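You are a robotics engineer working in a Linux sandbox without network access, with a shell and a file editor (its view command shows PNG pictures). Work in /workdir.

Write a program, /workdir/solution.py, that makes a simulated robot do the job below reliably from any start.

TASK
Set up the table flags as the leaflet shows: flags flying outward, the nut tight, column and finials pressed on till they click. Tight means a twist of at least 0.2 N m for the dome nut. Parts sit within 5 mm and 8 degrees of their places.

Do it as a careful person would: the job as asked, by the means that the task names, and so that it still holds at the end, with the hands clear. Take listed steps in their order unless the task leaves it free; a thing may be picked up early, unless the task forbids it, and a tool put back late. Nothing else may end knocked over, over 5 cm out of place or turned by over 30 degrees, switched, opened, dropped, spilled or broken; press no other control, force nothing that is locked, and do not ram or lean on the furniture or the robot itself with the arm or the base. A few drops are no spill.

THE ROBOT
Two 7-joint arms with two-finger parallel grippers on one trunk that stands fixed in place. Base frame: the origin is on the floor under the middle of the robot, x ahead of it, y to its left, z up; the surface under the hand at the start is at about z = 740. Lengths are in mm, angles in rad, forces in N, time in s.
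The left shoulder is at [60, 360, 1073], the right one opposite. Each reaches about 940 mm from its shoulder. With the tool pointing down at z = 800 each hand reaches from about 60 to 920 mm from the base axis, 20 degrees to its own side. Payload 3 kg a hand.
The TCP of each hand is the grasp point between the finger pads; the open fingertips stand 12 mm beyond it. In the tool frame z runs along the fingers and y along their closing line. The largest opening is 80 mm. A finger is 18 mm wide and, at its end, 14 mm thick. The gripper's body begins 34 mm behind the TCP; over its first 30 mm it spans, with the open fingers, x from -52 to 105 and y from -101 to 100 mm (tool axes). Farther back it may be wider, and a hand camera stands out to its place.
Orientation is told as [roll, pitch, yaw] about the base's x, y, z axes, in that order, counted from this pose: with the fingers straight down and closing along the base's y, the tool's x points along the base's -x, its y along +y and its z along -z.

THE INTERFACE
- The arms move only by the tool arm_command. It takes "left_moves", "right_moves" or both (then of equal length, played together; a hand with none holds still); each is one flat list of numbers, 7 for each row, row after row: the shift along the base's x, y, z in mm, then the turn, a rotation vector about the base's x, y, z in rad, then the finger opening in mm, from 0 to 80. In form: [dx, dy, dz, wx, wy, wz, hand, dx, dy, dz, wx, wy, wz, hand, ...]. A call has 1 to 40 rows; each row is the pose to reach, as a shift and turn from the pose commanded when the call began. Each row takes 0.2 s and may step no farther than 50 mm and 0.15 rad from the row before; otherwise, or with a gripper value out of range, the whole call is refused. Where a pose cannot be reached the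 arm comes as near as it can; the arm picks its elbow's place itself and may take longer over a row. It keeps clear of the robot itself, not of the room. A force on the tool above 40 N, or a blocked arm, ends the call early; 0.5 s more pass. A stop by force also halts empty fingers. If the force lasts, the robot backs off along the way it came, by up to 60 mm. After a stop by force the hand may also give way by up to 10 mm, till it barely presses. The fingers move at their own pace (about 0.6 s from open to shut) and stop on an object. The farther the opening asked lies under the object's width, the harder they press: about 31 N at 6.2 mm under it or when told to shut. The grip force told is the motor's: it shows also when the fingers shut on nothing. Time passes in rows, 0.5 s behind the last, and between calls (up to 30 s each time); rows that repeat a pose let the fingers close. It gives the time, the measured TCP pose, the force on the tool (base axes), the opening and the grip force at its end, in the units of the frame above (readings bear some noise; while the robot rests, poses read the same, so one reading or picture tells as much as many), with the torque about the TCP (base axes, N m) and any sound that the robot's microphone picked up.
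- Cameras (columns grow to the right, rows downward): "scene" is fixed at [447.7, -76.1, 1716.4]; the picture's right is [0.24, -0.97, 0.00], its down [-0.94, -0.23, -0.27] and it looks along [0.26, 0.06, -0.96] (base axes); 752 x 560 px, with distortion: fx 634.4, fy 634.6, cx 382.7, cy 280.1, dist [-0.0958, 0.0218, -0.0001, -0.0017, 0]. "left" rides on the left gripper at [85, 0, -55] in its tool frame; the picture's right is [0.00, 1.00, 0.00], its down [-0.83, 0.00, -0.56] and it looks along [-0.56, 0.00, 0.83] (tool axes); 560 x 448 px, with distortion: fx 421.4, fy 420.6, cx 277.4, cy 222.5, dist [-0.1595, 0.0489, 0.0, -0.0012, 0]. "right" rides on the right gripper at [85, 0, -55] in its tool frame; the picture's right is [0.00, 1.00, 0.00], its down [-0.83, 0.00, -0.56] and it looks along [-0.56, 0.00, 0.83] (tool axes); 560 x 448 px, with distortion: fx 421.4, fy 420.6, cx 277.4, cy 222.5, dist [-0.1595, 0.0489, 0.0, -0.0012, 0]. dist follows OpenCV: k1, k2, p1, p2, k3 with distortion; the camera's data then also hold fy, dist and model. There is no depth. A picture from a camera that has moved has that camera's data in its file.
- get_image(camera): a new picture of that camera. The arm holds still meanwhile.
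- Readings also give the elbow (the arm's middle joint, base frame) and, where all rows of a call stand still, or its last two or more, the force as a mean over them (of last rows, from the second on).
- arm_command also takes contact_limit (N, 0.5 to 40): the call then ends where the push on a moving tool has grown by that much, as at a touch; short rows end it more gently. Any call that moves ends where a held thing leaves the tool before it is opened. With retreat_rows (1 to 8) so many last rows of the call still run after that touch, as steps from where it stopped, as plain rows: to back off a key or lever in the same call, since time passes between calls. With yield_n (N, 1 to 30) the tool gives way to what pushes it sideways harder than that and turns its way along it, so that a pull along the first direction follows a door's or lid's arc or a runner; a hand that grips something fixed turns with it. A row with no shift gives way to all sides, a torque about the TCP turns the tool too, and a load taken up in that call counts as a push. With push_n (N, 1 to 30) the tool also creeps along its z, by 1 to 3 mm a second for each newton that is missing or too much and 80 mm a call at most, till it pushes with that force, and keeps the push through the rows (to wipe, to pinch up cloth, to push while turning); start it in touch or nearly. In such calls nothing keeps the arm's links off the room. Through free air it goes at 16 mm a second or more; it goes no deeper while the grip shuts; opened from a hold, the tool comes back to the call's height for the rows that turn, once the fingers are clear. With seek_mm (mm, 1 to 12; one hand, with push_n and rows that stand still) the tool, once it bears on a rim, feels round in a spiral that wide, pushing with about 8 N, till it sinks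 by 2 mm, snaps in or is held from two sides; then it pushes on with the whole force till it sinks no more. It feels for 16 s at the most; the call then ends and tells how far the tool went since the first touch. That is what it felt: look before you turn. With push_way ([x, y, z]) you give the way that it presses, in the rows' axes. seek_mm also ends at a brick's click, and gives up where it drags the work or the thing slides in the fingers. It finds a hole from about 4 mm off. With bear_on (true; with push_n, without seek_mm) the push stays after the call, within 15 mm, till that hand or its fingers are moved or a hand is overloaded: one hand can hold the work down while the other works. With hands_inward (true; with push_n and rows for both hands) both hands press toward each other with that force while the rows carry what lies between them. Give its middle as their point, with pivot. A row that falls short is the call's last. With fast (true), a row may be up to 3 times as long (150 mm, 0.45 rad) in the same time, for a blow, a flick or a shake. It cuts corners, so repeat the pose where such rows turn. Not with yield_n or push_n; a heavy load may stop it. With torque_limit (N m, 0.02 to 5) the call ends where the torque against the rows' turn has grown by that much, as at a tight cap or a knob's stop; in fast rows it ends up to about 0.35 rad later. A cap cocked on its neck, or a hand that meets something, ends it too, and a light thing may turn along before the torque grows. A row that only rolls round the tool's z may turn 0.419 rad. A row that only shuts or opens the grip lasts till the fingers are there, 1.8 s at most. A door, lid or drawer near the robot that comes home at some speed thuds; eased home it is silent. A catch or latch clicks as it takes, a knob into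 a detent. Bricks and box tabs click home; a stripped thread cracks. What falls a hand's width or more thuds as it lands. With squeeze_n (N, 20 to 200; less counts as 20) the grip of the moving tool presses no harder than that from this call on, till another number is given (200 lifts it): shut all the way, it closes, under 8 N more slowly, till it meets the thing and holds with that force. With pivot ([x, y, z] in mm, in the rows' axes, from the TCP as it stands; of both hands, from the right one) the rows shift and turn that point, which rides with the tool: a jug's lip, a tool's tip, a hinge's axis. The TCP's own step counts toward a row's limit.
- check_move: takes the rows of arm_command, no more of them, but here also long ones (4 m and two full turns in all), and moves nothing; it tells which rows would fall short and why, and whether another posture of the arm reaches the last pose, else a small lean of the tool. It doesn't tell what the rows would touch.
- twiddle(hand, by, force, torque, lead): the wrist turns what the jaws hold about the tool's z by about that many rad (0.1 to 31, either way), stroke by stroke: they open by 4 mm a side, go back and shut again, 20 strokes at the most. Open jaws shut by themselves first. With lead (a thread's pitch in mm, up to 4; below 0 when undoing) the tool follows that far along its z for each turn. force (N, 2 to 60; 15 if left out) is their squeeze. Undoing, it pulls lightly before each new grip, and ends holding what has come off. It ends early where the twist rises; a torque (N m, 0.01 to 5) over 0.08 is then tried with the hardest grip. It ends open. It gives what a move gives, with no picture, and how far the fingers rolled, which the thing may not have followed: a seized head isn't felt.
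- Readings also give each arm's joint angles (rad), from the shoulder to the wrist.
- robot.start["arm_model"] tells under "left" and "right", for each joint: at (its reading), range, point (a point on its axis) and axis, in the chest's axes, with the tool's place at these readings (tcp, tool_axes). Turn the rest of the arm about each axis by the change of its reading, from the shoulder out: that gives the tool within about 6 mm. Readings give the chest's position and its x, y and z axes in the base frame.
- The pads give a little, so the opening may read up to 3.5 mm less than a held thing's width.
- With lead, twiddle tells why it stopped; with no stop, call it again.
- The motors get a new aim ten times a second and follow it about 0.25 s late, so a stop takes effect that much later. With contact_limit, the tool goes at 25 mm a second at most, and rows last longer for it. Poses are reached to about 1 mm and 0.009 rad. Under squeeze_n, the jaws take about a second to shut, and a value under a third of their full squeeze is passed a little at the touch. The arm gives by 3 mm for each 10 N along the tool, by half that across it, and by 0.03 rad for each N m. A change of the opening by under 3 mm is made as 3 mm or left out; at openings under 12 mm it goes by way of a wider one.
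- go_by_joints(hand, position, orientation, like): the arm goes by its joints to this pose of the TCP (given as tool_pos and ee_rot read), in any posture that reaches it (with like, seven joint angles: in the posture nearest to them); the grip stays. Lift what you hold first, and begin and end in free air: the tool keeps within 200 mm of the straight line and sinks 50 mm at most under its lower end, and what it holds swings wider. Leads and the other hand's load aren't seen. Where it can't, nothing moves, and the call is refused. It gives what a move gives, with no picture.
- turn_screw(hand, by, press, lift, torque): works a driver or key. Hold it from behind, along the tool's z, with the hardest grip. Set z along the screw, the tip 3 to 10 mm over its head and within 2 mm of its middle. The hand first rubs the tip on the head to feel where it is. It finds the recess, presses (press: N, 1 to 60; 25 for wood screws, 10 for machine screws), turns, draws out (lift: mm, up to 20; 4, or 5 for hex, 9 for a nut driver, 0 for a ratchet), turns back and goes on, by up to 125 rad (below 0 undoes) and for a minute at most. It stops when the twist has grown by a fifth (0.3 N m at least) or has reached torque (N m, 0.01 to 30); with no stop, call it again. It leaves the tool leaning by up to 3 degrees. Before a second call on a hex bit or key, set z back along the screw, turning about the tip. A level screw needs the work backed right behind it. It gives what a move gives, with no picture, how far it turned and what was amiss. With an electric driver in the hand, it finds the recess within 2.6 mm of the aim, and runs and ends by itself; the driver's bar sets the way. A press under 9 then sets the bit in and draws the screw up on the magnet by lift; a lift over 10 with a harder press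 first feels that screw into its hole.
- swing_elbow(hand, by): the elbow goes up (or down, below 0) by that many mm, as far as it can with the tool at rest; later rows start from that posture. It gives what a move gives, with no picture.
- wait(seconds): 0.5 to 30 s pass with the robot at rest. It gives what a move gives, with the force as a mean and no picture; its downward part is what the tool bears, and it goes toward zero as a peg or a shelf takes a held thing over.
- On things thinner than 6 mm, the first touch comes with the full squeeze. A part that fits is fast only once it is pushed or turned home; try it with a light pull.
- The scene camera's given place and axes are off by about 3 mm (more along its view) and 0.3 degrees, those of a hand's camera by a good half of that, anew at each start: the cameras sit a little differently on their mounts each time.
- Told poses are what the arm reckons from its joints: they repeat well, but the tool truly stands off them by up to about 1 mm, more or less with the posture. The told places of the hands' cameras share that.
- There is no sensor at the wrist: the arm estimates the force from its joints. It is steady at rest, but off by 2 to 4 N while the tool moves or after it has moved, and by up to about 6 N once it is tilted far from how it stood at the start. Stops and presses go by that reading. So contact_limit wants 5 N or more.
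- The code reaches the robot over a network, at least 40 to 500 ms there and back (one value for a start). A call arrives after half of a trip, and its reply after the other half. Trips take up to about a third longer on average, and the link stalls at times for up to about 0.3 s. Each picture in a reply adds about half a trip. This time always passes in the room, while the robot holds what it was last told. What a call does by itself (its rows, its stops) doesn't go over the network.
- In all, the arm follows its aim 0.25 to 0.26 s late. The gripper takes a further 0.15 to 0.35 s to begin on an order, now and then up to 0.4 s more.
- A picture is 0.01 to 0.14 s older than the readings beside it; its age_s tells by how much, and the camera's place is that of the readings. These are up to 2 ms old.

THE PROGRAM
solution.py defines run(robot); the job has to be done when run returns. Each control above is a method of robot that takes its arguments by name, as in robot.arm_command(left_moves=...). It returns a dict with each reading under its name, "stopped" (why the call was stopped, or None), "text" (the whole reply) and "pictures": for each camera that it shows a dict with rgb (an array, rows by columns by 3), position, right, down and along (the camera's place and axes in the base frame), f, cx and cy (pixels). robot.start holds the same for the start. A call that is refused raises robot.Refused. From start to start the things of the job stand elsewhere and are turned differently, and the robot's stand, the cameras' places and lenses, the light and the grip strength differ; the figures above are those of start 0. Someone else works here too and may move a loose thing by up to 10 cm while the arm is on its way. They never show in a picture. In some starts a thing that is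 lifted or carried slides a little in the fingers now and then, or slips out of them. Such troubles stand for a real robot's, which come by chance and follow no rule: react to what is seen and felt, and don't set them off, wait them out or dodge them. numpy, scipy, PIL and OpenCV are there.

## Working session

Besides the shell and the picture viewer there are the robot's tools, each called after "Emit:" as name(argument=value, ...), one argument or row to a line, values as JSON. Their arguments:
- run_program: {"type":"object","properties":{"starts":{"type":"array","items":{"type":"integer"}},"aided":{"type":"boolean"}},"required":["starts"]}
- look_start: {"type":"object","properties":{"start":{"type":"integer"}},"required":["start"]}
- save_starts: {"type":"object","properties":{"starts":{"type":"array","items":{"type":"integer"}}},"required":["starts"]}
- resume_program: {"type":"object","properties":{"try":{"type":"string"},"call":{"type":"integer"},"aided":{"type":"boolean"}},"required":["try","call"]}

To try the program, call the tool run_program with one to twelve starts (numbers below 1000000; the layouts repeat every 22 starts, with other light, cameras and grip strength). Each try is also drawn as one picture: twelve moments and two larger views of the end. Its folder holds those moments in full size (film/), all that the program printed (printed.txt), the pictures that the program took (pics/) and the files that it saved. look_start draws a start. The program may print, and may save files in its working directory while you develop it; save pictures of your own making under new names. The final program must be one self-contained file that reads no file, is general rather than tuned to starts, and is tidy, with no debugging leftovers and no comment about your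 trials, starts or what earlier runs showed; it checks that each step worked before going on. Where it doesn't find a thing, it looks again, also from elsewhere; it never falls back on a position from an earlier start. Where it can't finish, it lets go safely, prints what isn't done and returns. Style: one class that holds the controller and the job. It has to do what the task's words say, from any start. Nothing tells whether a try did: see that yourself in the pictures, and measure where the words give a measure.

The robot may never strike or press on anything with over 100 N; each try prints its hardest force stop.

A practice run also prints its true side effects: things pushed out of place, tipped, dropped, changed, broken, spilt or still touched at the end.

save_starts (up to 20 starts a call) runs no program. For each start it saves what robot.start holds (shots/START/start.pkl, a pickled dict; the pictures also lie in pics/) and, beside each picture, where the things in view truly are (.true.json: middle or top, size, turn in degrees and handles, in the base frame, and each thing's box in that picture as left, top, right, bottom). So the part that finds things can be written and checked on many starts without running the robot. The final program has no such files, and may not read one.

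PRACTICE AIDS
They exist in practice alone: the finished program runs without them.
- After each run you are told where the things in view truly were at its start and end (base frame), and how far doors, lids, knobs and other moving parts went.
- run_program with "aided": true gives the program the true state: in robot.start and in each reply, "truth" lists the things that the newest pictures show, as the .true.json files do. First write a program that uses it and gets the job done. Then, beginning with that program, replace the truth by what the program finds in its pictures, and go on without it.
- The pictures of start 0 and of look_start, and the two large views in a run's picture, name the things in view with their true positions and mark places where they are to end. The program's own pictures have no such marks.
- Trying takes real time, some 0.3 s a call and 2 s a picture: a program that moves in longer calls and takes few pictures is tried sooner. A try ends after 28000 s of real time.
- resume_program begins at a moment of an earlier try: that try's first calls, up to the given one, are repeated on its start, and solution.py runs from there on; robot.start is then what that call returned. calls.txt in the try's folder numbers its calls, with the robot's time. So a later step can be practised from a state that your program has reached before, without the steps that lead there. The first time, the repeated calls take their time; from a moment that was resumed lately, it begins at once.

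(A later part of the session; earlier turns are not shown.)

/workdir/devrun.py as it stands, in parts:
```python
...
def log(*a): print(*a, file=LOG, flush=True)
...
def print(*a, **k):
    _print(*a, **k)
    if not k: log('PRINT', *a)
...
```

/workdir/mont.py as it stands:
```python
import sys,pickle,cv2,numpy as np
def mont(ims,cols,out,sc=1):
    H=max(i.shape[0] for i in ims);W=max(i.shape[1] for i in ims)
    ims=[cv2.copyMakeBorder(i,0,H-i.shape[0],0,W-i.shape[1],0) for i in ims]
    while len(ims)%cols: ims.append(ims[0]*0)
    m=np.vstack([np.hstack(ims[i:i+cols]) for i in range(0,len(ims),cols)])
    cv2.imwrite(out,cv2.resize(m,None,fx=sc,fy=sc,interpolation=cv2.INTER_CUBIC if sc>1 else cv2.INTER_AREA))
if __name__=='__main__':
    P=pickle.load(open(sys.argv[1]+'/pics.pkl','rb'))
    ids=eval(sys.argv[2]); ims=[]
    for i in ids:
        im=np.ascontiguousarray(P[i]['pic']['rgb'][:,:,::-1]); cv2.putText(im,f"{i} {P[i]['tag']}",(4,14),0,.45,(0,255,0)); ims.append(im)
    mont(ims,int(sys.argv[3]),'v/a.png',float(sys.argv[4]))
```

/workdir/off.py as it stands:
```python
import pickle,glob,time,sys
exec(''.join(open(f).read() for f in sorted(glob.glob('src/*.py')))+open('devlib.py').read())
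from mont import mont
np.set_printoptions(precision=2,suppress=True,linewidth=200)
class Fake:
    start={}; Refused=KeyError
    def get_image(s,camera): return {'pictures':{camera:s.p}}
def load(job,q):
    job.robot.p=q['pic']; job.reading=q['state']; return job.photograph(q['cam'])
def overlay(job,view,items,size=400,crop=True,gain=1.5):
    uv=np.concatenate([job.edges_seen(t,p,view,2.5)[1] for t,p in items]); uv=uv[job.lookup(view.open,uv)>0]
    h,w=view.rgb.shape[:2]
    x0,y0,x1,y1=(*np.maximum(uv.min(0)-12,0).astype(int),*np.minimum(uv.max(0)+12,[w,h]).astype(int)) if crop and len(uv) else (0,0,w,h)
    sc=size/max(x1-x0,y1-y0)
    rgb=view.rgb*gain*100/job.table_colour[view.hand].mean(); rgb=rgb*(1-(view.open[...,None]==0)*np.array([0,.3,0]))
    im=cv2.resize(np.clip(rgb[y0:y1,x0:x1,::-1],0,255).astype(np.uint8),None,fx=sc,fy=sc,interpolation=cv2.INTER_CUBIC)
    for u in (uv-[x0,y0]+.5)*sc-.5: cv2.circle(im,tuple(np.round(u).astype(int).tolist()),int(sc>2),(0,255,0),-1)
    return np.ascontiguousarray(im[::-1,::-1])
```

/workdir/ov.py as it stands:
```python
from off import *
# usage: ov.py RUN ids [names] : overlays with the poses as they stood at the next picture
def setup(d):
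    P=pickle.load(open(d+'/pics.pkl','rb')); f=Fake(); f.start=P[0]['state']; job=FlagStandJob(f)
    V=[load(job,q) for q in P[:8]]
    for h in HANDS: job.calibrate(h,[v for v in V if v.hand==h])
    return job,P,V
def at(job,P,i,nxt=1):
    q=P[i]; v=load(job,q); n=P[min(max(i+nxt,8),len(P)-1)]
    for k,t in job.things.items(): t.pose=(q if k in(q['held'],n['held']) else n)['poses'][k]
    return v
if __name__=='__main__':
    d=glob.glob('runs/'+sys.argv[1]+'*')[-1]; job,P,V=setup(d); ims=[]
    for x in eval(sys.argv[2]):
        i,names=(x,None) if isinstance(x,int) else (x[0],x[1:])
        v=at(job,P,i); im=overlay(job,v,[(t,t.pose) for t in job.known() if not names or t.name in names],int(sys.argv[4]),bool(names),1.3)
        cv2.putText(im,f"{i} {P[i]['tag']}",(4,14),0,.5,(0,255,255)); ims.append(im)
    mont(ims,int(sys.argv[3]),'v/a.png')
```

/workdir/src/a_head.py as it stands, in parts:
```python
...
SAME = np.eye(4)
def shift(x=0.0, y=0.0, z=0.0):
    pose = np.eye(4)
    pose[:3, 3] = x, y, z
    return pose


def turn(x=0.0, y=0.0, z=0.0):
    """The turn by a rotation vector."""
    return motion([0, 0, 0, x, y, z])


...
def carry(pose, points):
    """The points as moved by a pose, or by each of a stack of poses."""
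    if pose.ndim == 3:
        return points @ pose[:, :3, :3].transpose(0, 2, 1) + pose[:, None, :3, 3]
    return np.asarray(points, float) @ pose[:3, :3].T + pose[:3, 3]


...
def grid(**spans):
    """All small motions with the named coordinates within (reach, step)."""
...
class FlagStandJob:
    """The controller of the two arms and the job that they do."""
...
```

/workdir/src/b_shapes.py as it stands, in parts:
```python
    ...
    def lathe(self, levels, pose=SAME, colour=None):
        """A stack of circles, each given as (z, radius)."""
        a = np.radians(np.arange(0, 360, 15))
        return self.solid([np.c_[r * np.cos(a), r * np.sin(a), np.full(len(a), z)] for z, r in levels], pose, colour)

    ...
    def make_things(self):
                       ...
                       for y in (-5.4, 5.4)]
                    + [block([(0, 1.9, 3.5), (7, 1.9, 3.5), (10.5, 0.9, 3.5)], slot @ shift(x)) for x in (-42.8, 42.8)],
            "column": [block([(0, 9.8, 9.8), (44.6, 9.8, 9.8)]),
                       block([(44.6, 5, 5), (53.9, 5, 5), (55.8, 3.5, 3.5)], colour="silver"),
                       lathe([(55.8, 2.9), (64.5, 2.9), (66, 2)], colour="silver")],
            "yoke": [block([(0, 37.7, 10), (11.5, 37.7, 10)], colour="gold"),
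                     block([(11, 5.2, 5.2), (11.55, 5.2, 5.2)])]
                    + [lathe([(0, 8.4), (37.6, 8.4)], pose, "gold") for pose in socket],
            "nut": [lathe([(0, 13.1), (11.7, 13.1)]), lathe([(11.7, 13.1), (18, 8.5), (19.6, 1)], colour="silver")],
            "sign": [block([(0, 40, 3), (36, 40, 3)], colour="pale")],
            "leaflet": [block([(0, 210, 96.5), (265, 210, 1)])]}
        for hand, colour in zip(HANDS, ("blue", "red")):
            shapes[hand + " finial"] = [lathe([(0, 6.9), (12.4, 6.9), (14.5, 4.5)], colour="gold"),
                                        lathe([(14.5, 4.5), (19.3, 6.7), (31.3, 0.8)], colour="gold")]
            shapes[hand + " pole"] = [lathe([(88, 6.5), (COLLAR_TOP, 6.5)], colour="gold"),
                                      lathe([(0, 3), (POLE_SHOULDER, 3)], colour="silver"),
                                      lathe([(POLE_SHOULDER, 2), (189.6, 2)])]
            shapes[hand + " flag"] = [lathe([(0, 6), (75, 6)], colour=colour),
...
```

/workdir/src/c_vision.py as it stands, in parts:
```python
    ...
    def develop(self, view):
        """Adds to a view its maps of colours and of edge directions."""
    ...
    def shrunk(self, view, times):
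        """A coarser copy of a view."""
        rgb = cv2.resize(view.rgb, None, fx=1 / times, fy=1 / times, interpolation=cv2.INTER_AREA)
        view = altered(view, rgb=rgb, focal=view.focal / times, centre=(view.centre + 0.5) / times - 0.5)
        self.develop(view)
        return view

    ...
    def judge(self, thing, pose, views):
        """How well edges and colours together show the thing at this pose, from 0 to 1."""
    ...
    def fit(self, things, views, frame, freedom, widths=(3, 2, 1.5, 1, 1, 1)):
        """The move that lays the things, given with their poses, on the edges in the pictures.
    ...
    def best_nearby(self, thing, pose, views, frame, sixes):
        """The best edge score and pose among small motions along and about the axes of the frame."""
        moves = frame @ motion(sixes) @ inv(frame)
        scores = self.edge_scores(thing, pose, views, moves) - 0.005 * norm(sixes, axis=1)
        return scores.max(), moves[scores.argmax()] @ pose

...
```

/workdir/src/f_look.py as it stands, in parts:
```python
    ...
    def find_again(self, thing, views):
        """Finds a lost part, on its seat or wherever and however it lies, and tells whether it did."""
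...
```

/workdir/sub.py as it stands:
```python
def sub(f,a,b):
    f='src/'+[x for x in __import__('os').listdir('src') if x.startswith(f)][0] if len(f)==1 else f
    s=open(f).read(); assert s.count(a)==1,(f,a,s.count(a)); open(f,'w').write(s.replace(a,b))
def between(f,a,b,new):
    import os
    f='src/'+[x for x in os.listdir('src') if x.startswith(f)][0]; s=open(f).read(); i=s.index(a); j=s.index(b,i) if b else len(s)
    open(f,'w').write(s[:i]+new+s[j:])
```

```bash
cd /workdir && cat src/c_vision.py
```

```text
    # ---------------------------------------------------------------- pictures

    def photograph(self, hand):
        """A view from the hand's camera, with the pose of the tool that it was taken from."""
        picture = self.robot.get_image(camera=hand)["pictures"][hand]
        told = shift(*picture["position"])
        told[:3, :3] = Rotation.from_matrix(np.c_[picture["right"], picture["down"], picture["along"]]).as_matrix()
        tool = told @ inv(MOUNT)
        self.offset[hand] = tool[:3, 3] - self.reading[hand + "_tool_pos"]
        self.set_tool(hand, tool)
        view = Record(hand=hand, tool=tool, pose=tool @ self.mount[hand], rgb=picture["rgb"].astype(np.float32),
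                      focal=np.array([picture["f"], picture.get("fy", picture["f"])]),
                      centre=np.array([picture["cx"], picture["cy"]]), dist=picture.get("dist", np.zeros(5)),
                      width=self.reading[hand + "_width"])
        if hand in self.table_colour:
            self.develop(view)
        return view

    @staticmethod
    def project(view, points, camera=None):
        camera = view.pose if camera is None else camera
        local = (points - camera[:3, 3]) @ camera[:3, :3]
        x, y = (np.clip(local[..., i] / np.maximum(local[..., 2], 1), -3, 3) for i in (0, 1))
        k1, k2, p1, p2, k3 = view.dist
        r = x * x + y * y
        gain = 1 + r * (k1 + r * (k2 + r * k3)) + 2 * (p1 * y + p2 * x)
        return np.stack([x * gain + p2 * r, y * gain + p1 * r], -1) * view.focal + view.centre

    @staticmethod
    def lookup(image, pixels):
        """The image's values at the nearest pixels."""
        height, width = image.shape[:2]
        pixels = (pixels + 0.5).astype(int)
        return image[pixels[..., 1].clip(0, height - 1), pixels[..., 0].clip(0, width - 1)]

    @staticmethod
    def profiles(image, pixels, normals, reach):
        """The image's slope across edges, every half pixel."""
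        steps = np.arange(-reach - 1, reach + 1.1, 0.5)
        values = 0
        for aside in (-1.5, 0, 1.5):
            at = (pixels + aside * normals[:, ::-1] * [-1, 1])[:, None] + normals[:, None] * steps[:, None]
            values = values + cv2.remap(image, at.astype(np.float32), None, cv2.INTER_CUBIC,
                                        borderMode=cv2.BORDER_REPLICATE) / 3
        return steps[1:-1], values[:, 2:] - values[:, :-2]

    def calibrate(self, hand, views):
        """Finds how the camera sits from the open pads in its pictures, and its colour cast from the table."""
        spans = np.repeat(PAD_EDGES[:, 1] - PAD_EDGES[:, 0], 12, 0)
        points = np.repeat(PAD_EDGES[:, 0], 12, 0) + spans * np.tile(np.linspace(0, 1, 12), 4)[:, None]
        points, spans = np.r_[points, points * [1, -1, 1]], np.r_[spans, spans * [-1, 1, -1]]
        grey = cv2.GaussianBlur(np.mean([np.sqrt(v.rgb.mean(2) + 10) for v in views], 0), (0, 0), 0.8)
        lens = views[0]
        ways = self.project(lens, points + 0.01 * spans, MOUNT) - self.project(lens, points, MOUNT)
        normals = unit(ways[:, ::-1] * [1, -1])
        shifts = grid(x=(6, 0.5), y=(6, 0.5), z=(6, 0.5))[:, :3]
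        pixels = self.project(lens, points - shifts[:, None], MOUNT)
        contrast = self.lookup(grey, pixels + 2 * normals) - self.lookup(grey, pixels - 2 * normals)
        mount = shift(*shifts[np.tanh(contrast / 2).mean(1).argmax()]) @ MOUNT
        free = np.eye(6)[[0, 1, 2, 5]]
        for _ in range(5):
            pixels = self.project(lens, points, mount)
            steps, slopes = self.profiles(grey, pixels, normals, 3)
            peaks = np.maximum(slopes - 0.6 * slopes.max(1, keepdims=True), 0) + 1e-9
            misses = (peaks * steps).sum(1) / peaks.sum(1)
            weights = slopes.max(1).clip(0, 0.6) / np.sqrt(0.3 + np.abs(misses))
            effect = np.stack([((self.project(lens, points, mount @ m) - pixels) * normals).sum(1) * 10
                               for m in motion(0.1 * free)], 1)
            mount = mount @ motion(np.linalg.lstsq(effect * weights[:, None], misses * weights, rcond=None)[0] @ free)
        self.mount[hand] = mount
        samples = []
        for view in views:
            view.pose = view.tool @ mount
            pixels = self.project(view, grid(x=(170, 8), y=(340, 8))[:, :3] + [690, 20, TABLE])
            samples.append(self.lookup(view.rgb, pixels)[self.lookup(self.open_area(view), pixels) > 0])
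        self.table_colour[hand] = np.median(np.concatenate(samples), 0)
        for view in views:
            self.develop(view)

    def measure_table(self, views):
        """Finds the table's front edge and its right end, beyond which the floor shows."""
        def edge(line, across):
            return line[np.cumsum(self.colour_shares([("table", across[:, :3])], SAME, views, line) - 0.4).argmin()]
        front = edge(grid(x=(130, 2))[:, :3] + [550, 80, TABLE], grid(y=(250, 10)))[0]
        self.corner = np.array([front, edge(grid(y=(250, 2))[:, :3] + [front + 30, -300, TABLE], grid(x=(20, 4)))[1]])

    def inland(self, points):
        """How far the points are from the table's edges, seen from above."""
        return (points[..., :2] - self.corner).min(-1)

    def table_places(self, step):
        places = grid(x=(340, step), y=(480, step))[:, :3] + [810, 0, TABLE]
        return places[self.inland(places) > -step]

    def open_area(self, view):
        """The mask of the picture without its rim and the fingers."""
        mask = np.zeros(view.rgb.shape[:2], np.uint8)
        mask[1:-1, 1:-1] = 1
        for low, high in self.finger_boxes(view.width):
            pixels = self.project(view, carry(view.tool, list(product(*zip(low, high)))))
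            cv2.fillConvexPoly(mask, cv2.convexHull(np.round(pixels).astype(np.int32)), 0)
        return cv2.erode(mask, np.ones((5, 5), np.uint8))

    def develop(self, view):
        """Adds to a view its maps of colours and of edge directions."""
        rgb = view.rgb * (100 / self.table_colour[view.hand]).astype(np.float32)
        view.open = self.open_area(view)
        red, green, blue = cv2.split(np.log(cv2.GaussianBlur(rgb, (0, 0), 1.2) + 4))
        warm, yellow, light = red - green, green - blue, green - np.log(104)
        tint = warm + yellow
        grey = (tint > -0.55) & (tint < -0.19)
        masks = {"grey": grey, "silver": grey & (light > -0.15), "blue": tint < -0.55,
                 "red": warm > 0.42, "gold": (yellow > 0.33) & (warm < 0.35), "pale": (tint > -0.4) & (tint < -0.07),
                 "beech": (tint > 0.1) & (warm < 0.3) & (yellow < 0.33), "table": (tint > -0.14) & (light > -0.6)}
        view.colours = {name: mask * view.open for name, mask in masks.items()}
        view.tones = cv2.GaussianBlur(np.sqrt(rgb + 10), (0, 0), 0.8) @ TONES
        dx, dy = (cv2.Sobel(view.tones, -1, *order, scale=0.125) for order in ((1, 0), (0, 1)))
        xx, xy, yy = (dx * dx).sum(2), (dx * dy).sum(2), (dy * dy).sum(2)
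        view.edges = cv2.GaussianBlur(np.dstack([xx - yy, 2 * xy]) / (xx + yy + FAINT ** 2)[..., None], (0, 0), 0.8)
        view.edges = (view.edges[..., 0] + 1j * view.edges[..., 1]) * view.open

    def shrunk(self, view, times):
        """A coarser copy of a view."""
        rgb = cv2.resize(view.rgb, None, fx=1 / times, fy=1 / times, interpolation=cv2.INTER_AREA)
        view = altered(view, rgb=rgb, focal=view.focal / times, centre=(view.centre + 0.5) / times - 0.5)
        self.develop(view)
        return view

    # ----------------------------------------------------------- finding things

    def in_sight(self, view, points, things):
        """Which points of these things no other known thing hides."""
        result = np.ones(len(points), bool)
        eye = view.pose[:3, 3]
        rays = unit(points - eye)
        for other in self.known(but=things):
            pose = view.tool @ other.grip if other is self.held[view.hand] else other.pose
            near = norm(np.cross(rays, carry(pose, other.middle) - eye), axis=1) < other.radius
            if near.any():
                back = inv(pose)
                result[near] &= ~self.hidden(other.solids, carry(back, points[near]), carry(back, eye))
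        return result

    def edges_seen(self, thing, pose, view, gap):
        """The thing's visible edge points, about gap pixels apart, their pixels, normals there and weights."""
        eye = carry(inv(pose), view.pose[:3, 3])
        points, ways, weights = self.outline(thing.solids, eye, gap * norm(eye - thing.middle) / view.focal[0])
        ahead, points = carry(pose, points + 0.1 * ways), carry(pose, points)
        keep = self.in_sight(view, points, [thing])
        pixels = self.project(view, points[keep])
        normals = unit((self.project(view, ahead[keep]) - pixels)[:, ::-1] * [1, -1])
        return points[keep], pixels, normals, weights[keep]

    def facing(self, thing, pose, views, share=0):
        """The views that have more than this share of the thing in their picture."""
        points = carry(pose, thing.points[::7])
        return [view for view in views if self.lookup(view.open, self.project(view, points)).mean() > share]

    def edge_scores(self, thing, pose, views, moves=SAME[None]):
        """How well the pictures show the thing's edges after each of the small moves, from 0 to 1."""
        total, count = np.zeros(len(moves)), 3
        for view in self.facing(thing, pose, views):
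            points, _, normals, weights = self.edges_seen(thing, pose, view, np.clip(thing.radius / 12, 3, 12))
            pixels = self.project(view, carry(moves, points))
            total += (self.lookup(view.edges, pixels) @ (weights * (normals @ [1, -1j]) ** 2)).real
            count = count + self.lookup(view.open, pixels) @ weights
        return total / count

    def colour_shares(self, marks, pose, views, shifts=np.zeros((1, 3))):
        """Which share of the marks has its colour in the pictures after each of the shifts."""
        total, count = np.zeros(len(shifts)), 0.25 * sum(len(points) for _, points in marks)
        for (colour, points), view in product(marks, views):
            pixels = self.project(view, carry(pose, points) + shifts[:, None])
            total += self.lookup(view.colours[colour], pixels).sum(1)
            count = count + self.lookup(view.open, pixels).sum(1)
        return total / count

    def judge(self, thing, pose, views):
        """How well edges and colours together show the thing at this pose, from 0 to 1."""
        hits, count = 1, 2
        mirrors_room = thing.kind == "pole" and pose[2, 2] > 0.9
        for (colour, points), view in product(thing.marks[:1] if mirrors_room else thing.marks, views):
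            points = carry(pose, points)
            pixels = self.project(view, points[self.in_sight(view, points, [thing])])
            hits += self.lookup(view.colours[colour], pixels).sum()
            count += self.lookup(view.open, pixels).sum()
        return self.edge_scores(thing, pose, views)[0] * min(1, 0.3 + 1.4 * hits / count)

    def match(self, view, pixels, normals, width):
        """How far the picture's edges are from the pixels, within about that width, and how far to trust it."""
        steps, slopes = self.profiles(view.tones, pixels, normals, int(2.5 * width + 1))
        slopes = norm(slopes, axis=2)
        before, at, after = slopes[:, :-2], slopes[:, 1:-1], slopes[:, 2:]
        peak = (at >= before) & (at > after)
        misses = steps[1:-1] + 0.25 * peak * (before - after) / np.minimum(before - 2 * at + after, -1e-6)
        trust = peak * at ** 2 / (at ** 2 + FAINT ** 2) * np.exp(-0.5 * (misses / width) ** 2)
        return (trust * misses).sum(1) / (trust.sum(1) + 1e-9), trust.max(1)

    def fit(self, things, views, frame, freedom, widths=(3, 2, 1.5, 1, 1, 1)):
        """The move that lays the things, given with their poses, on the edges in the pictures.

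        The freedom tells how far they may be off along and about the axes of the frame.
        """
        six = np.zeros(6)
        pairs = [(thing, pose, view) for thing, pose in things for view in self.facing(thing, pose, views)]
        for width in widths:
            move = frame @ motion(six) @ inv(frame)
            nudges = frame @ motion(six + 0.02 * np.eye(6)) @ inv(frame) @ inv(move)
            stiffness = np.diag(1 / np.square(freedom))
            pull = -stiffness @ six
            for thing, pose, view in pairs:
                seen = self.edges_seen(thing, move @ pose, view, 3)
                points, pixels, normals, weights = (a[self.lookup(view.open, seen[1]) > 0] for a in seen)
                if not len(points):
                    continue
                misses, trust = self.match(view, pixels, normals, width)
                weights = weights * trust
                effect = ((self.project(view, carry(nudges, points)) - pixels) * normals).sum(2) / 0.02
                stiffness += effect * weights @ effect.T
                pull += effect @ (weights * misses)
            six += np.linalg.solve(stiffness, pull)
        return frame @ motion(six) @ inv(frame)

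    def best_nearby(self, thing, pose, views, frame, sixes):
        """The best edge score and pose among small motions along and about the axes of the frame."""
        moves = frame @ motion(sixes) @ inv(frame)
        scores = self.edge_scores(thing, pose, views, moves) - 0.005 * norm(sixes, axis=1)
        return scores.max(), moves[scores.argmax()] @ pose

    def hunt(self, thing, pose, views, frame, reach, times, count=10):
        """The best score and pose within a wide reach along and about the axes of the frame, from coarse views on."""
        coarse = [self.shrunk(view, times) for view in views]
        shares = np.random.default_rng(0).uniform(-1, 1, (1000 * count, 6))
        scores = self.edge_scores(thing, pose, coarse, frame @ motion(shares * reach) @ inv(frame))
        found = []
        for _ in range(count):
            best = shares[scores.argmax()]
            scores[norm((shares - best) * np.greater(reach, 1), axis=1) < 0.3] = -1
            near = frame @ motion(best * reach)
            guess = near @ inv(frame) @ pose
            guess = self.fit([(thing, guess)], coarse, near, np.divide(reach, 2), (2, 1.5, 1)) @ guess
            guess = self.fit([(thing, guess)], views, near, np.divide(reach, 2)) @ guess
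            found.append((self.judge(thing, guess, views), guess))
        return max(found, key=first)

    def likely_poses(self, thing, views, rest, places, yaws):
        """Rows of score, x, y, z and yaw where the thing, resting so, has its colour and its surroundings don't."""
        colour, marks = thing.marks[0]
        extent = carry(rest, thing.points)
        low, high = extent.min(0) - [8, 8, 0], extent.max(0) + [8, 8, 0]
        level = max(carry(rest, marks)[:, 2].min() - 5, low[2]) if thing.radius < 50 else low[2]
        ring = [(*(low + (high - low) * [i / 3, j / 3, 0])[:2], level)
                for i, j in product(range(4), repeat=2) if i * j % 3 == 0]
        places = places[self.colour_shares([(colour, [marks.mean(0)])], rest, views, places) > 0.4]
        for other in self.known(but=[thing]):
            places = places[self.gaps_to(other, places + (low[2] + 5) * UP) > 2]
        rows = []
        for yaw in yaws:
            scores = (self.colour_shares(thing.marks, turn(z=yaw) @ rest, views, places)
                      - 0.7 * self.colour_shares([(colour, ring)], turn(z=yaw), views, places))
            rows.append(np.c_[scores, places, np.full(len(places), yaw)])
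        rows = np.concatenate(rows)
        return rows[rows[:, 0] > rows[:, 0].max(initial=0) - 0.25]

    def scan(self, thing, views, rest, around=SAME, reach=np.inf, swing=180):
        """Rough scores and poses of a thing that rests so somewhere on the table."""
        step = 3 if thing.kind == "pole" else np.clip(thing.radius / 12, 3, 8)
        places = self.table_places(step)
        places = places[(norm((places - around[:3, 3])[:, :2], axis=1) < reach) & (places[:, 0] < 950 + thing.radius)]
        rest = shift(*-carry(rest, thing.marks[0][1].mean(0))[:2]) @ rest
        notch = np.degrees(step / norm(carry(rest, thing.points)[:, :2], axis=1).max())
        half = min(swing, thing.period / 2 if abs(rest[2, 2]) > 0.99 else 180)
        rows = self.likely_poses(thing, views, rest, places, heading(around[:, 0]) + np.arange(-half, half, notch))
        fine = min(0.4 * step, 1.8)
        near = grid(x=(1.6 * step, fine), y=(1.6 * step, fine), rz=(min(half, 1.2 * notch), notch * fine / step))
        found = []
        while len(rows) and len(found) < (12 if thing.radius > 50 else 60):
            _, *place, yaw = rows[rows[:, 0].argmax()]
            found.append(self.best_nearby(thing, shift(*place) @ turn(z=yaw) @ rest, views, shift(*place), near))
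            elsewhere = norm(rows[:, 1:4] - place, axis=1) > 2.1 * step
            rows = rows[elsewhere | (np.abs(wrap(rows[:, 4] - yaw)) > 1.5 * notch)]
        return sorted(found, key=first, reverse=True)

    def search(self, thing, views, rest=SAME, **limits):
        """The best scores and poses of a thing that rests so somewhere on the table."""
        poses = [self.fit([(thing, pose)], views, shift(*pose[:3, 3]), ON_TABLE) @ pose
                 for _, pose in self.scan(thing, views, rest, **limits)[:3]]
        return [(self.judge(thing, pose, views), pose) for pose in poses]

    def has_room(self, thing, pose):
        """Whether a thing could be at this pose without running through the table or other things."""
        points = carry(pose, thing.points[::5])
        return points[:, 2].min() > TABLE - 3 and all((self.gaps_to(other, points) < 0.5).mean() < 0.25
                                                      for other in self.known(but=[thing]) if other.kind != "leaflet")

    def search_fallen(self, thing, views, leans=(), guesses=(), **limits):
        """The best scores and poses of a thing that may stand, lie or lean on the table or on other things."""
        rough, found = [(1, pose) for pose in guesses], []
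        for (roll, pitch), lift in product([*RESTS[thing.kind], *leans], (0, 12, 18)):
            rest = turn(x=roll) @ turn(z=pitch * np.sign(roll))
            rest = shift(z=lift - carry(rest, thing.points)[:, 2].min()) @ rest
            rough += [hit for hit in self.scan(thing, views, rest, **limits)[:9] if self.has_room(thing, hit[1])][:3]
        for _, pose in sorted(rough, key=first, reverse=True)[:12]:
            pose = self.fit([(thing, pose)], views, shift(*pose[:3, 3]), ON_TABLE) @ pose
            found.append((self.judge(thing, pose, views), pose))
        reach, times = ((8, 8, 12, 20, 20, 8), 3) if thing.kind in ("flag", "sign") else ((3, 3, 6, 15, 15, 6), 1)
        for _, pose in sorted(found, key=first, reverse=True)[:3]:
            score, pose = self.hunt(thing, pose, views, shift(*carry(pose, thing.middle)), reach, times, 4)
            found.append((0.88 * score * self.has_room(thing, pose), pose))
        score, pose = best_of(found)
        if score > 0 and abs(pose[2, 2]) < 0.7:
            twin = pose @ END_FOR_END[thing.kind]
            found.append((score + self.judge(thing, twin, views) - self.judge(thing, pose, views), twin))
        return found
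```

```bash
cd /workdir && export OMP_NUM_THREADS=1 && python3 ov.py 045_start210 "[(i,'nut') for i in (18,19,20,21,22,23,24,33,34,73,74,76,79,80,89,90,91,93,94,95,104,105,106,107,116,117,118,119,128,129,130,131,140,141,143,145)]" 6 210
```

```text
Traceback (most recent call last):
  File "/workdir/ov.py", line 16, in <module>
    v=at(job,P,i); im=overlay(job,v,[(t,t.pose) for t in job.known() if not names or t.name in names],int(sys.argv[4]),bool(names),1.3)
                      ~~~~~~~^^^^^^^^^^^^^^^^^^^^^^^^^^^^^^^^^^^^^^^^^^^^^^^^^^^^^^^^^^^^^^^^^^^^^^^^^^^^^^^^^^^^^^^^^^^^^^^^^^^^^^^^^^
  File "/workdir/off.py", line 11, in overlay
    uv=np.concatenate([job.edges_seen(t,p,view,2.5)[1] for t,p in items]); uv=uv[job.lookup(view.open,uv)>0]
ValueError: need at least one array to concatenate
```

View /workdir/v/a.png

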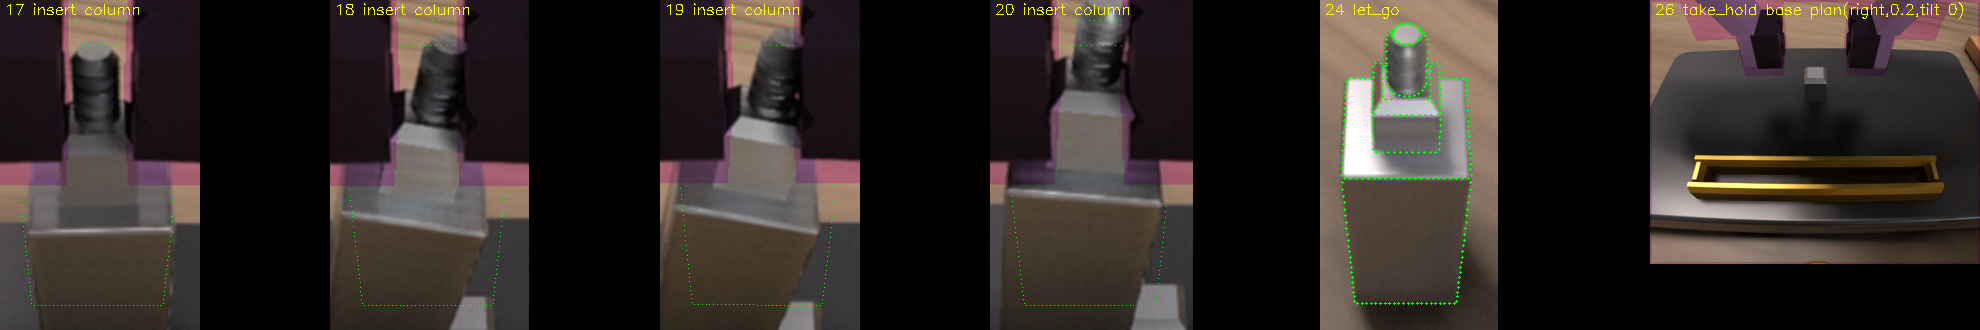

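```bash
cd /workdir && export OMP_NUM_THREADS=1 && python3 - <<'E'
s=open('ov.py').read()
s=s.replace("""['poses'][k]
    return v""","""['poses'][k]
    for k,t in job.things.items():
        if t.pose is None: t.pose=q['poses'][k]
    return v""")
open('ov.py','w').write(s)
E
python3 ov.py 045_start210 "[(i,'nut') for i in (18,19,20,21,22,23,24,33,34,73,74,76,79,80,89,90,91,93,94,95,104,105,106,107,116,117,118,119,128,129,130,131,140,141,143,145)]" 9 200
```

```text
(no output)
```

View /workdir/v/a.png

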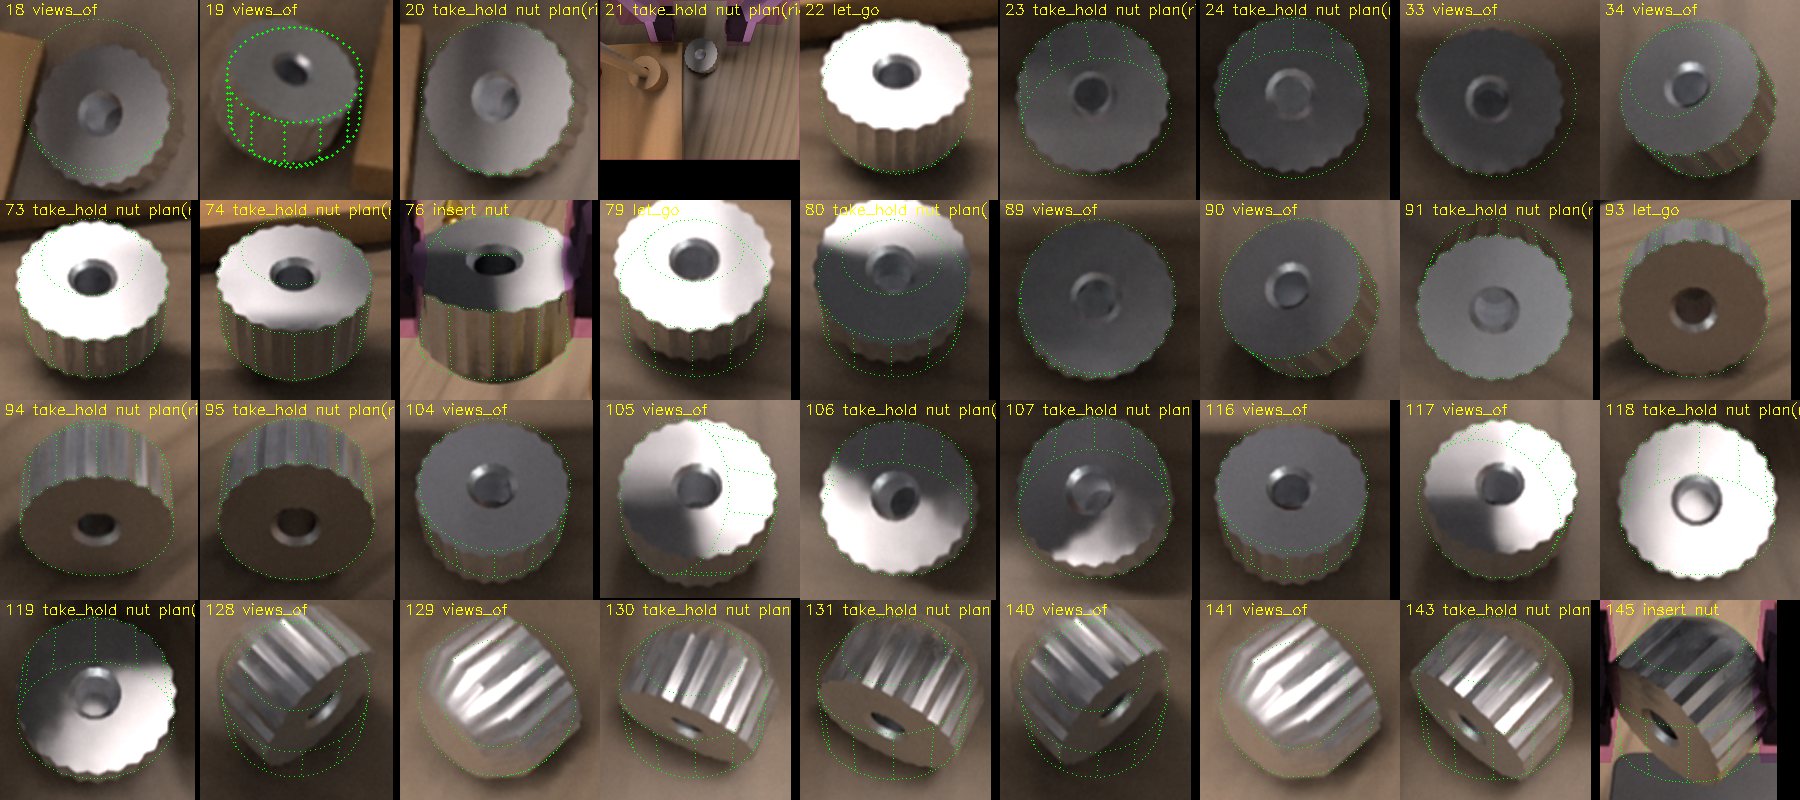

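```bash
cd /workdir && cat off.py; cat twin.py | head -30; grep -l "find_again(nut" runs/*/log.txt | while read f; do echo $f $(grep -c "find_again(nut" $f) $(ls $(dirname $f)/pics.pkl 2>/dev/null | wc -l); done
```

```text
import pickle,glob,time,sys
exec(''.join(open(f).read() for f in sorted(glob.glob('src/*.py')))+open('devlib.py').read())
from mont import mont
np.set_printoptions(precision=2,suppress=True,linewidth=200)
class Fake:
    start={}; Refused=KeyError
    def get_image(s,camera): return {'pictures':{camera:s.p}}
def load(job,q):
    job.robot.p=q['pic']; job.reading=q['state']; return job.photograph(q['cam'])
def overlay(job,view,items,size=400,crop=True,gain=1.5):
    uv=np.concatenate([job.edges_seen(t,p,view,2.5)[1] for t,p in items]); uv=uv[job.lookup(view.open,uv)>0]
    h,w=view.rgb.shape[:2]
    x0,y0,x1,y1=(*np.maximum(uv.min(0)-12,0).astype(int),*np.minimum(uv.max(0)+12,[w,h]).astype(int)) if crop and len(uv) else (0,0,w,h)
    sc=size/max(x1-x0,y1-y0)
    rgb=view.rgb*gain*100/job.table_colour[view.hand].mean(); rgb=rgb*(1-(view.open[...,None]==0)*np.array([0,.3,0]))
    im=cv2.resize(np.clip(rgb[y0:y1,x0:x1,::-1],0,255).astype(np.uint8),None,fx=sc,fy=sc,interpolation=cv2.INTER_CUBIC)
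    for u in (uv-[x0,y0]+.5)*sc-.5: cv2.circle(im,tuple(np.round(u).astype(int).tolist()),int(sc>2),(0,255,0),-1)
    return np.ascontiguousarray(im[::-1,::-1])
from ov import *
import re
from multiprocessing import Pool
W={'column':22.3,'nut':5.85,'finial':14.5,'sign':18,'yoke':5.75}
def one(f):
    L=re.findall(r'p(\d+) t\d+\] find_again\(([\w ]+),.*True.*s=(\S+) err (\[.*?\])',open(f).read()); out=[]
    L=[l for l in L if l[1].split()[-1] in W]
    if not L: return out
    d=f[:-8]
    try: job,P,V=setup(d)
    except Exception: return out
    for p,name,s,err in L:
        p=int(p)
        if p+2>=len(P) or P[p+2]['poses'][name] is None or 'views_of' not in P[p+1]['tag']: continue
        t=job.things[name]; vs=[at(job,P,i,p+2-i) for i in (p,p+1)]; pose=t.pose; t.pose=None; r=[]
        for q in (pose,pose@shift(z=2*W[t.kind])@turn(x=180)):
            q=job.fit([(t,q)],vs,shift(*carry(q,t.middle)),(3,3,3,5,5,5))@q; r.append(job.judge(t,q,vs)); r.append(job.edge_scores(t,q,vs)[0])
        out.append(f"{t.kind:6} {d[5:]:13} p{p} up{pose[2,2]:5.2f} judge {r[0]:.2f}/{r[2]:.2f} edge {r[1]:.2f}/{r[3]:.2f} err {norm(np.array(err[1:-1].split(),float)):.0f} {'<<<' if r[2]>r[0]-.03 else ''}")
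    return out
if __name__=='__main__':
    R=sorted(sum(Pool(2).map(one,sorted(glob.glob('runs/0[2-4]*/log.txt'))),[]))
    print(len(R)); print('\n'.join(r for r in R if '<<<' in r or ('up 1.0' not in r and r[:4] in('colu','nut ','sign'))))
runs/028_start114/log.txt 1 1
runs/028_start117/log.txt 4 1
runs/028_start127/log.txt 1 1
runs/030_start117/log.txt 2 1
runs/030_start123/log.txt 1 1
runs/031_start111/log.txt 1 1
runs/031_start112/log.txt 1 1
runs/031_start114/log.txt 2 1
runs/031_start119/log.txt 2 1
runs/031_start120/log.txt 1 1
runs/034_start113/log.txt 1 1
runs/034_start116/log.txt 1 1
runs/034_start118/log.txt 1 1
runs/034_start124/log.txt 1 1
runs/034_start21/log.txt 1 1
runs/038_start112/log.txt 1 1
runs/042_start110/log.txt 1 1
runs/042_start122/log.txt 1 1
runs/044_start210/log.txt 1 1
runs/045_start111/log.txt 1 1
runs/045_start113/log.txt 1 1
runs/045_start115/log.txt 1 1
runs/045_start118/log.txt 2 1
runs/045_start122/log.txt 1 1
runs/045_start125/log.txt 1 1
runs/045_start127/log.txt 1 1
runs/045_start210/log.txt 7 1
```

```bash
cd /workdir && export OMP_NUM_THREADS=1 OPENBLAS_NUM_THREADS=1 MALLOC_TRIM_THRESHOLD_=1000000000 MALLOC_MMAP_THRESHOLD_=1000000000 && cp -r src src_bak7 && python3 - <<'E'
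from sub import *
sub('b', """            "nut": [lathe([(0, 13.1), (11.7, 13.1)]), lathe([(11.7, 13.1), (18, 8.5), (19.6, 1)], colour="silver")],
""", """            "nut": [lathe([(0, 13.1), (11.7, 13.1)]), lathe([(11.7, 13.1), (18, 8.5), (19.6, 1)], colour="silver"),
                    lathe([(-0.05, 4), (0.5, 4)]), lathe([(-0.1, 3), (0.5, 3)])],
""")
E
cat > nutset.py <<'E'
from ov import *
import re
from multiprocessing import Pool
def one(f):
    L=re.findall(r'p(\d+) t\d+\] find_again\(nut,.*True.*s=(\S+)',open(f).read()); out=[]
    if not L: return out
    d=f[:-8]; job,P,V=setup(d)
    for p,s in L:
        p=int(p)
        if p+2>=len(P) or P[p+2]['poses']['nut'] is None or 'views_of' not in P[p+1]['tag']: continue
        vs=[at(job,P,i,p+2-i) for i in (p,p+1)]
        out.append(dict(tag=f"{d[5:8]}_{d[14:]} p{p}",views=[Record(**{k:v for k,v in vars(x).items() if k not in('colours','tones','edges','open')}) for x in vs],poses={k:t.pose for k,t in job.things.items()},colour=job.table_colour,state=P[0]['state']))
    return out
if __name__=='__main__':
    R=sum(Pool(2).map(one,sorted(glob.glob('runs/0[2-4]*/log.txt'))),[]); print(len(R)); pickle.dump(R,open('nutset.pkl','wb'))
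E
python3 nutset.py
cat > nuttest.py <<'E'
from off import *
from multiprocessing import Pool
R=pickle.load(open('nutset.pkl','rb'))
def orient(self, thing, pose, views):
    ball = shift(z=7)
    centre = shift(*carry(pose, ball[:3,3]))
    coarse = [self.shrunk(view, 3) for view in views]
    rough = []
    for roll in range(0,181,15):
        for yaw in np.linspace(0,360,int(24*np.sin(np.radians(roll)))+1,endpoint=False):
            rough.append(self.best_nearby(thing, centre@turn(z=yaw)@turn(x=roll)@inv(ball), coarse, centre, grid(x=(3,1),y=(3,1),z=(4,1))))
    found=[]
    for _,guess in sorted(rough,key=first,reverse=True)[:10]:
        guess = self.fit([(thing, guess)], coarse, centre, (2,2,2,8,8,8), (2, 1.5, 1)) @ guess
        guess = self.fit([(thing, guess)], views, centre, (2,2,2,8,8,8)) @ guess
        found.append((self.judge(thing, guess, views), guess))
    return sorted(found,key=first,reverse=True)
def one(r):
    f=Fake(); f.start=r['state']; job=FlagStandJob(f); job.table_colour=r['colour']
    for k,t in job.things.items(): t.pose=r['poses'][k]
    t=job.things['nut']; pose=t.pose; t.pose=None; vs=r['views']
    for v in vs: job.develop(v)
    t0=time.time(); F=orient(job,t,pose,vs); s,q=F[0]; ang=lambda a,b: np.degrees(np.arccos(np.clip(a[:3,2]@b[:3,2],-1,1)))
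    alt=max([a for a,b in F if ang(b,q)>25],default=0)
    ims=[overlay(job,v,[(t,q)],150,True,1.3) for v in vs]; cv2.putText(ims[0],r['tag'],(2,12),0,.45,(0,255,255))
    return f"{r['tag']:14} old {job.judge(t,pose,vs):.2f} tilt {ang(pose,SAME):3.0f} new {s:.2f} alt {alt:.2f} tilt {ang(q,SAME):3.0f} diff {ang(q,pose):3.0f} low {carry(q,t.points)[:,2].min()-740:5.1f} {time.time()-t0:.0f}s",ims
if __name__=='__main__':
    O=Pool(2).map(one,R); print('\n'.join(o[0] for o in O)); mont(sum((o[1] for o in O),[]),12,'v/a.png')
E
python3 nuttest.py
```

```text
35
028_117 p21    old 0.22 tilt 139 new 0.46 alt 0.32 tilt  40 diff 110 low  16.4 3s
028_117 p32    old 0.23 tilt 126 new 0.48 alt 0.35 tilt  40 diff 106 low  17.5 3s
028_117 p43    old 0.25 tilt 126 new 0.49 alt 0.34 tilt  40 diff 109 low  17.8 3s
028_117 p77    old 0.29 tilt 126 new 0.49 alt 0.37 tilt  90 diff  83 low  18.4 4s
031_111 p31    old 0.32 tilt 126 new 0.30 alt 0.23 tilt 126 diff   1 low  -0.3 3s
031_112 p43    old 0.26 tilt   0 new 0.32 alt 0.23 tilt   3 diff   3 low  -1.8 3s
031_114 p31    old 0.29 tilt  93 new 0.27 alt 0.23 tilt 106 diff  13 low   0.0 2s
031_114 p42    old 0.27 tilt  89 new 0.32 alt 0.27 tilt  89 diff   0 low  -0.1 3s
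031_119 p46    old 0.21 tilt   0 new 0.27 alt 0.19 tilt   1 diff   1 low  -1.3 3s
031_119 p57    old 0.27 tilt   0 new 0.30 alt 0.23 tilt   1 diff   1 low  -1.1 2s
031_120 p31    old 0.28 tilt   0 new 0.31 alt 0.23 tilt   2 diff   2 low   0.2 2s
034_113 p34    old 0.29 tilt   0 new 0.34 alt 0.25 tilt   1 diff   1 low  -1.0 2s
034_116 p31    old 0.32 tilt   0 new 0.33 alt 0.23 tilt   0 diff   0 low  -0.1 2s
034_118 p39    old 0.33 tilt   1 new 0.36 alt 0.27 tilt   1 diff   0 low  -1.4 2s
034_124 p37    old 0.27 tilt  90 new 0.32 alt 0.24 tilt  95 diff   5 low  -0.3 2s
034_21 p20     old 0.27 tilt   0 new 0.32 alt 0.22 tilt   3 diff   3 low  -1.0 3s
038_112 p41    old 0.26 tilt   0 new 0.30 alt 0.22 tilt   4 diff   4 low  -2.0 3s
042_110 p41    old 0.29 tilt   0 new 0.32 alt 0.22 tilt   1 diff   1 low  -0.4 3s
042_122 p18    old 0.30 tilt   0 new 0.36 alt 0.25 tilt   1 diff   1 low  -0.4 3s
044_210 p18    old 0.59 tilt 167 new 0.59 alt 0.59 tilt  20 diff 173 low   3.1 3s
045_111 p43    old 0.30 tilt   0 new 0.35 alt 0.24 tilt   1 diff   1 low  -0.8 2s
045_113 p49    old 0.32 tilt   1 new 0.36 alt 0.28 tilt   1 diff   1 low  -1.6 2s
045_115 p46    old 0.40 tilt   0 new 0.43 alt 0.35 tilt   2 diff   2 low  17.2 2s
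045_118 p77    old 0.26 tilt   0 new 0.34 alt 0.25 tilt   1 diff   1 low  -1.6 2s
045_118 p89    old 0.28 tilt   0 new 0.33 alt 0.25 tilt   0 diff   0 low  -1.4 2s
045_122 p18    old 0.26 tilt   0 new 0.28 alt 0.25 tilt   9 diff   9 low  -3.4 3s
045_125 p54    old 0.34 tilt   0 new 0.38 alt 0.28 tilt   1 diff   1 low  -0.6 4s
045_127 p46    old 0.23 tilt   0 new 0.26 alt 0.13 tilt   4 diff   4 low  -2.3 3s
045_210 p18    old 0.19 tilt 176 new 0.31 alt 0.26 tilt 161 diff  18 low  -1.8 3s
045_210 p33    old 0.20 tilt  20 new 0.24 alt 0.22 tilt 160 diff 180 low  -1.8 3s
045_210 p89    old 0.17 tilt 160 new 0.19 alt 0.17 tilt 160 diff   1 low  -1.8 2s
045_210 p104   old 0.27 tilt 133 new 0.41 alt 0.30 tilt   0 diff 133 low   6.9 2s
045_210 p116   old 0.28 tilt 126 new 0.48 alt 0.31 tilt   1 diff 127 low   7.0 2s
045_210 p128   old 0.21 tilt  22 new 0.24 alt 0.22 tilt 106 diff 124 low  -0.7 2s
045_210 p140   old 0.20 tilt  22 new 0.21 alt 0.19 tilt  13 diff  12 low  -1.0 2s
```

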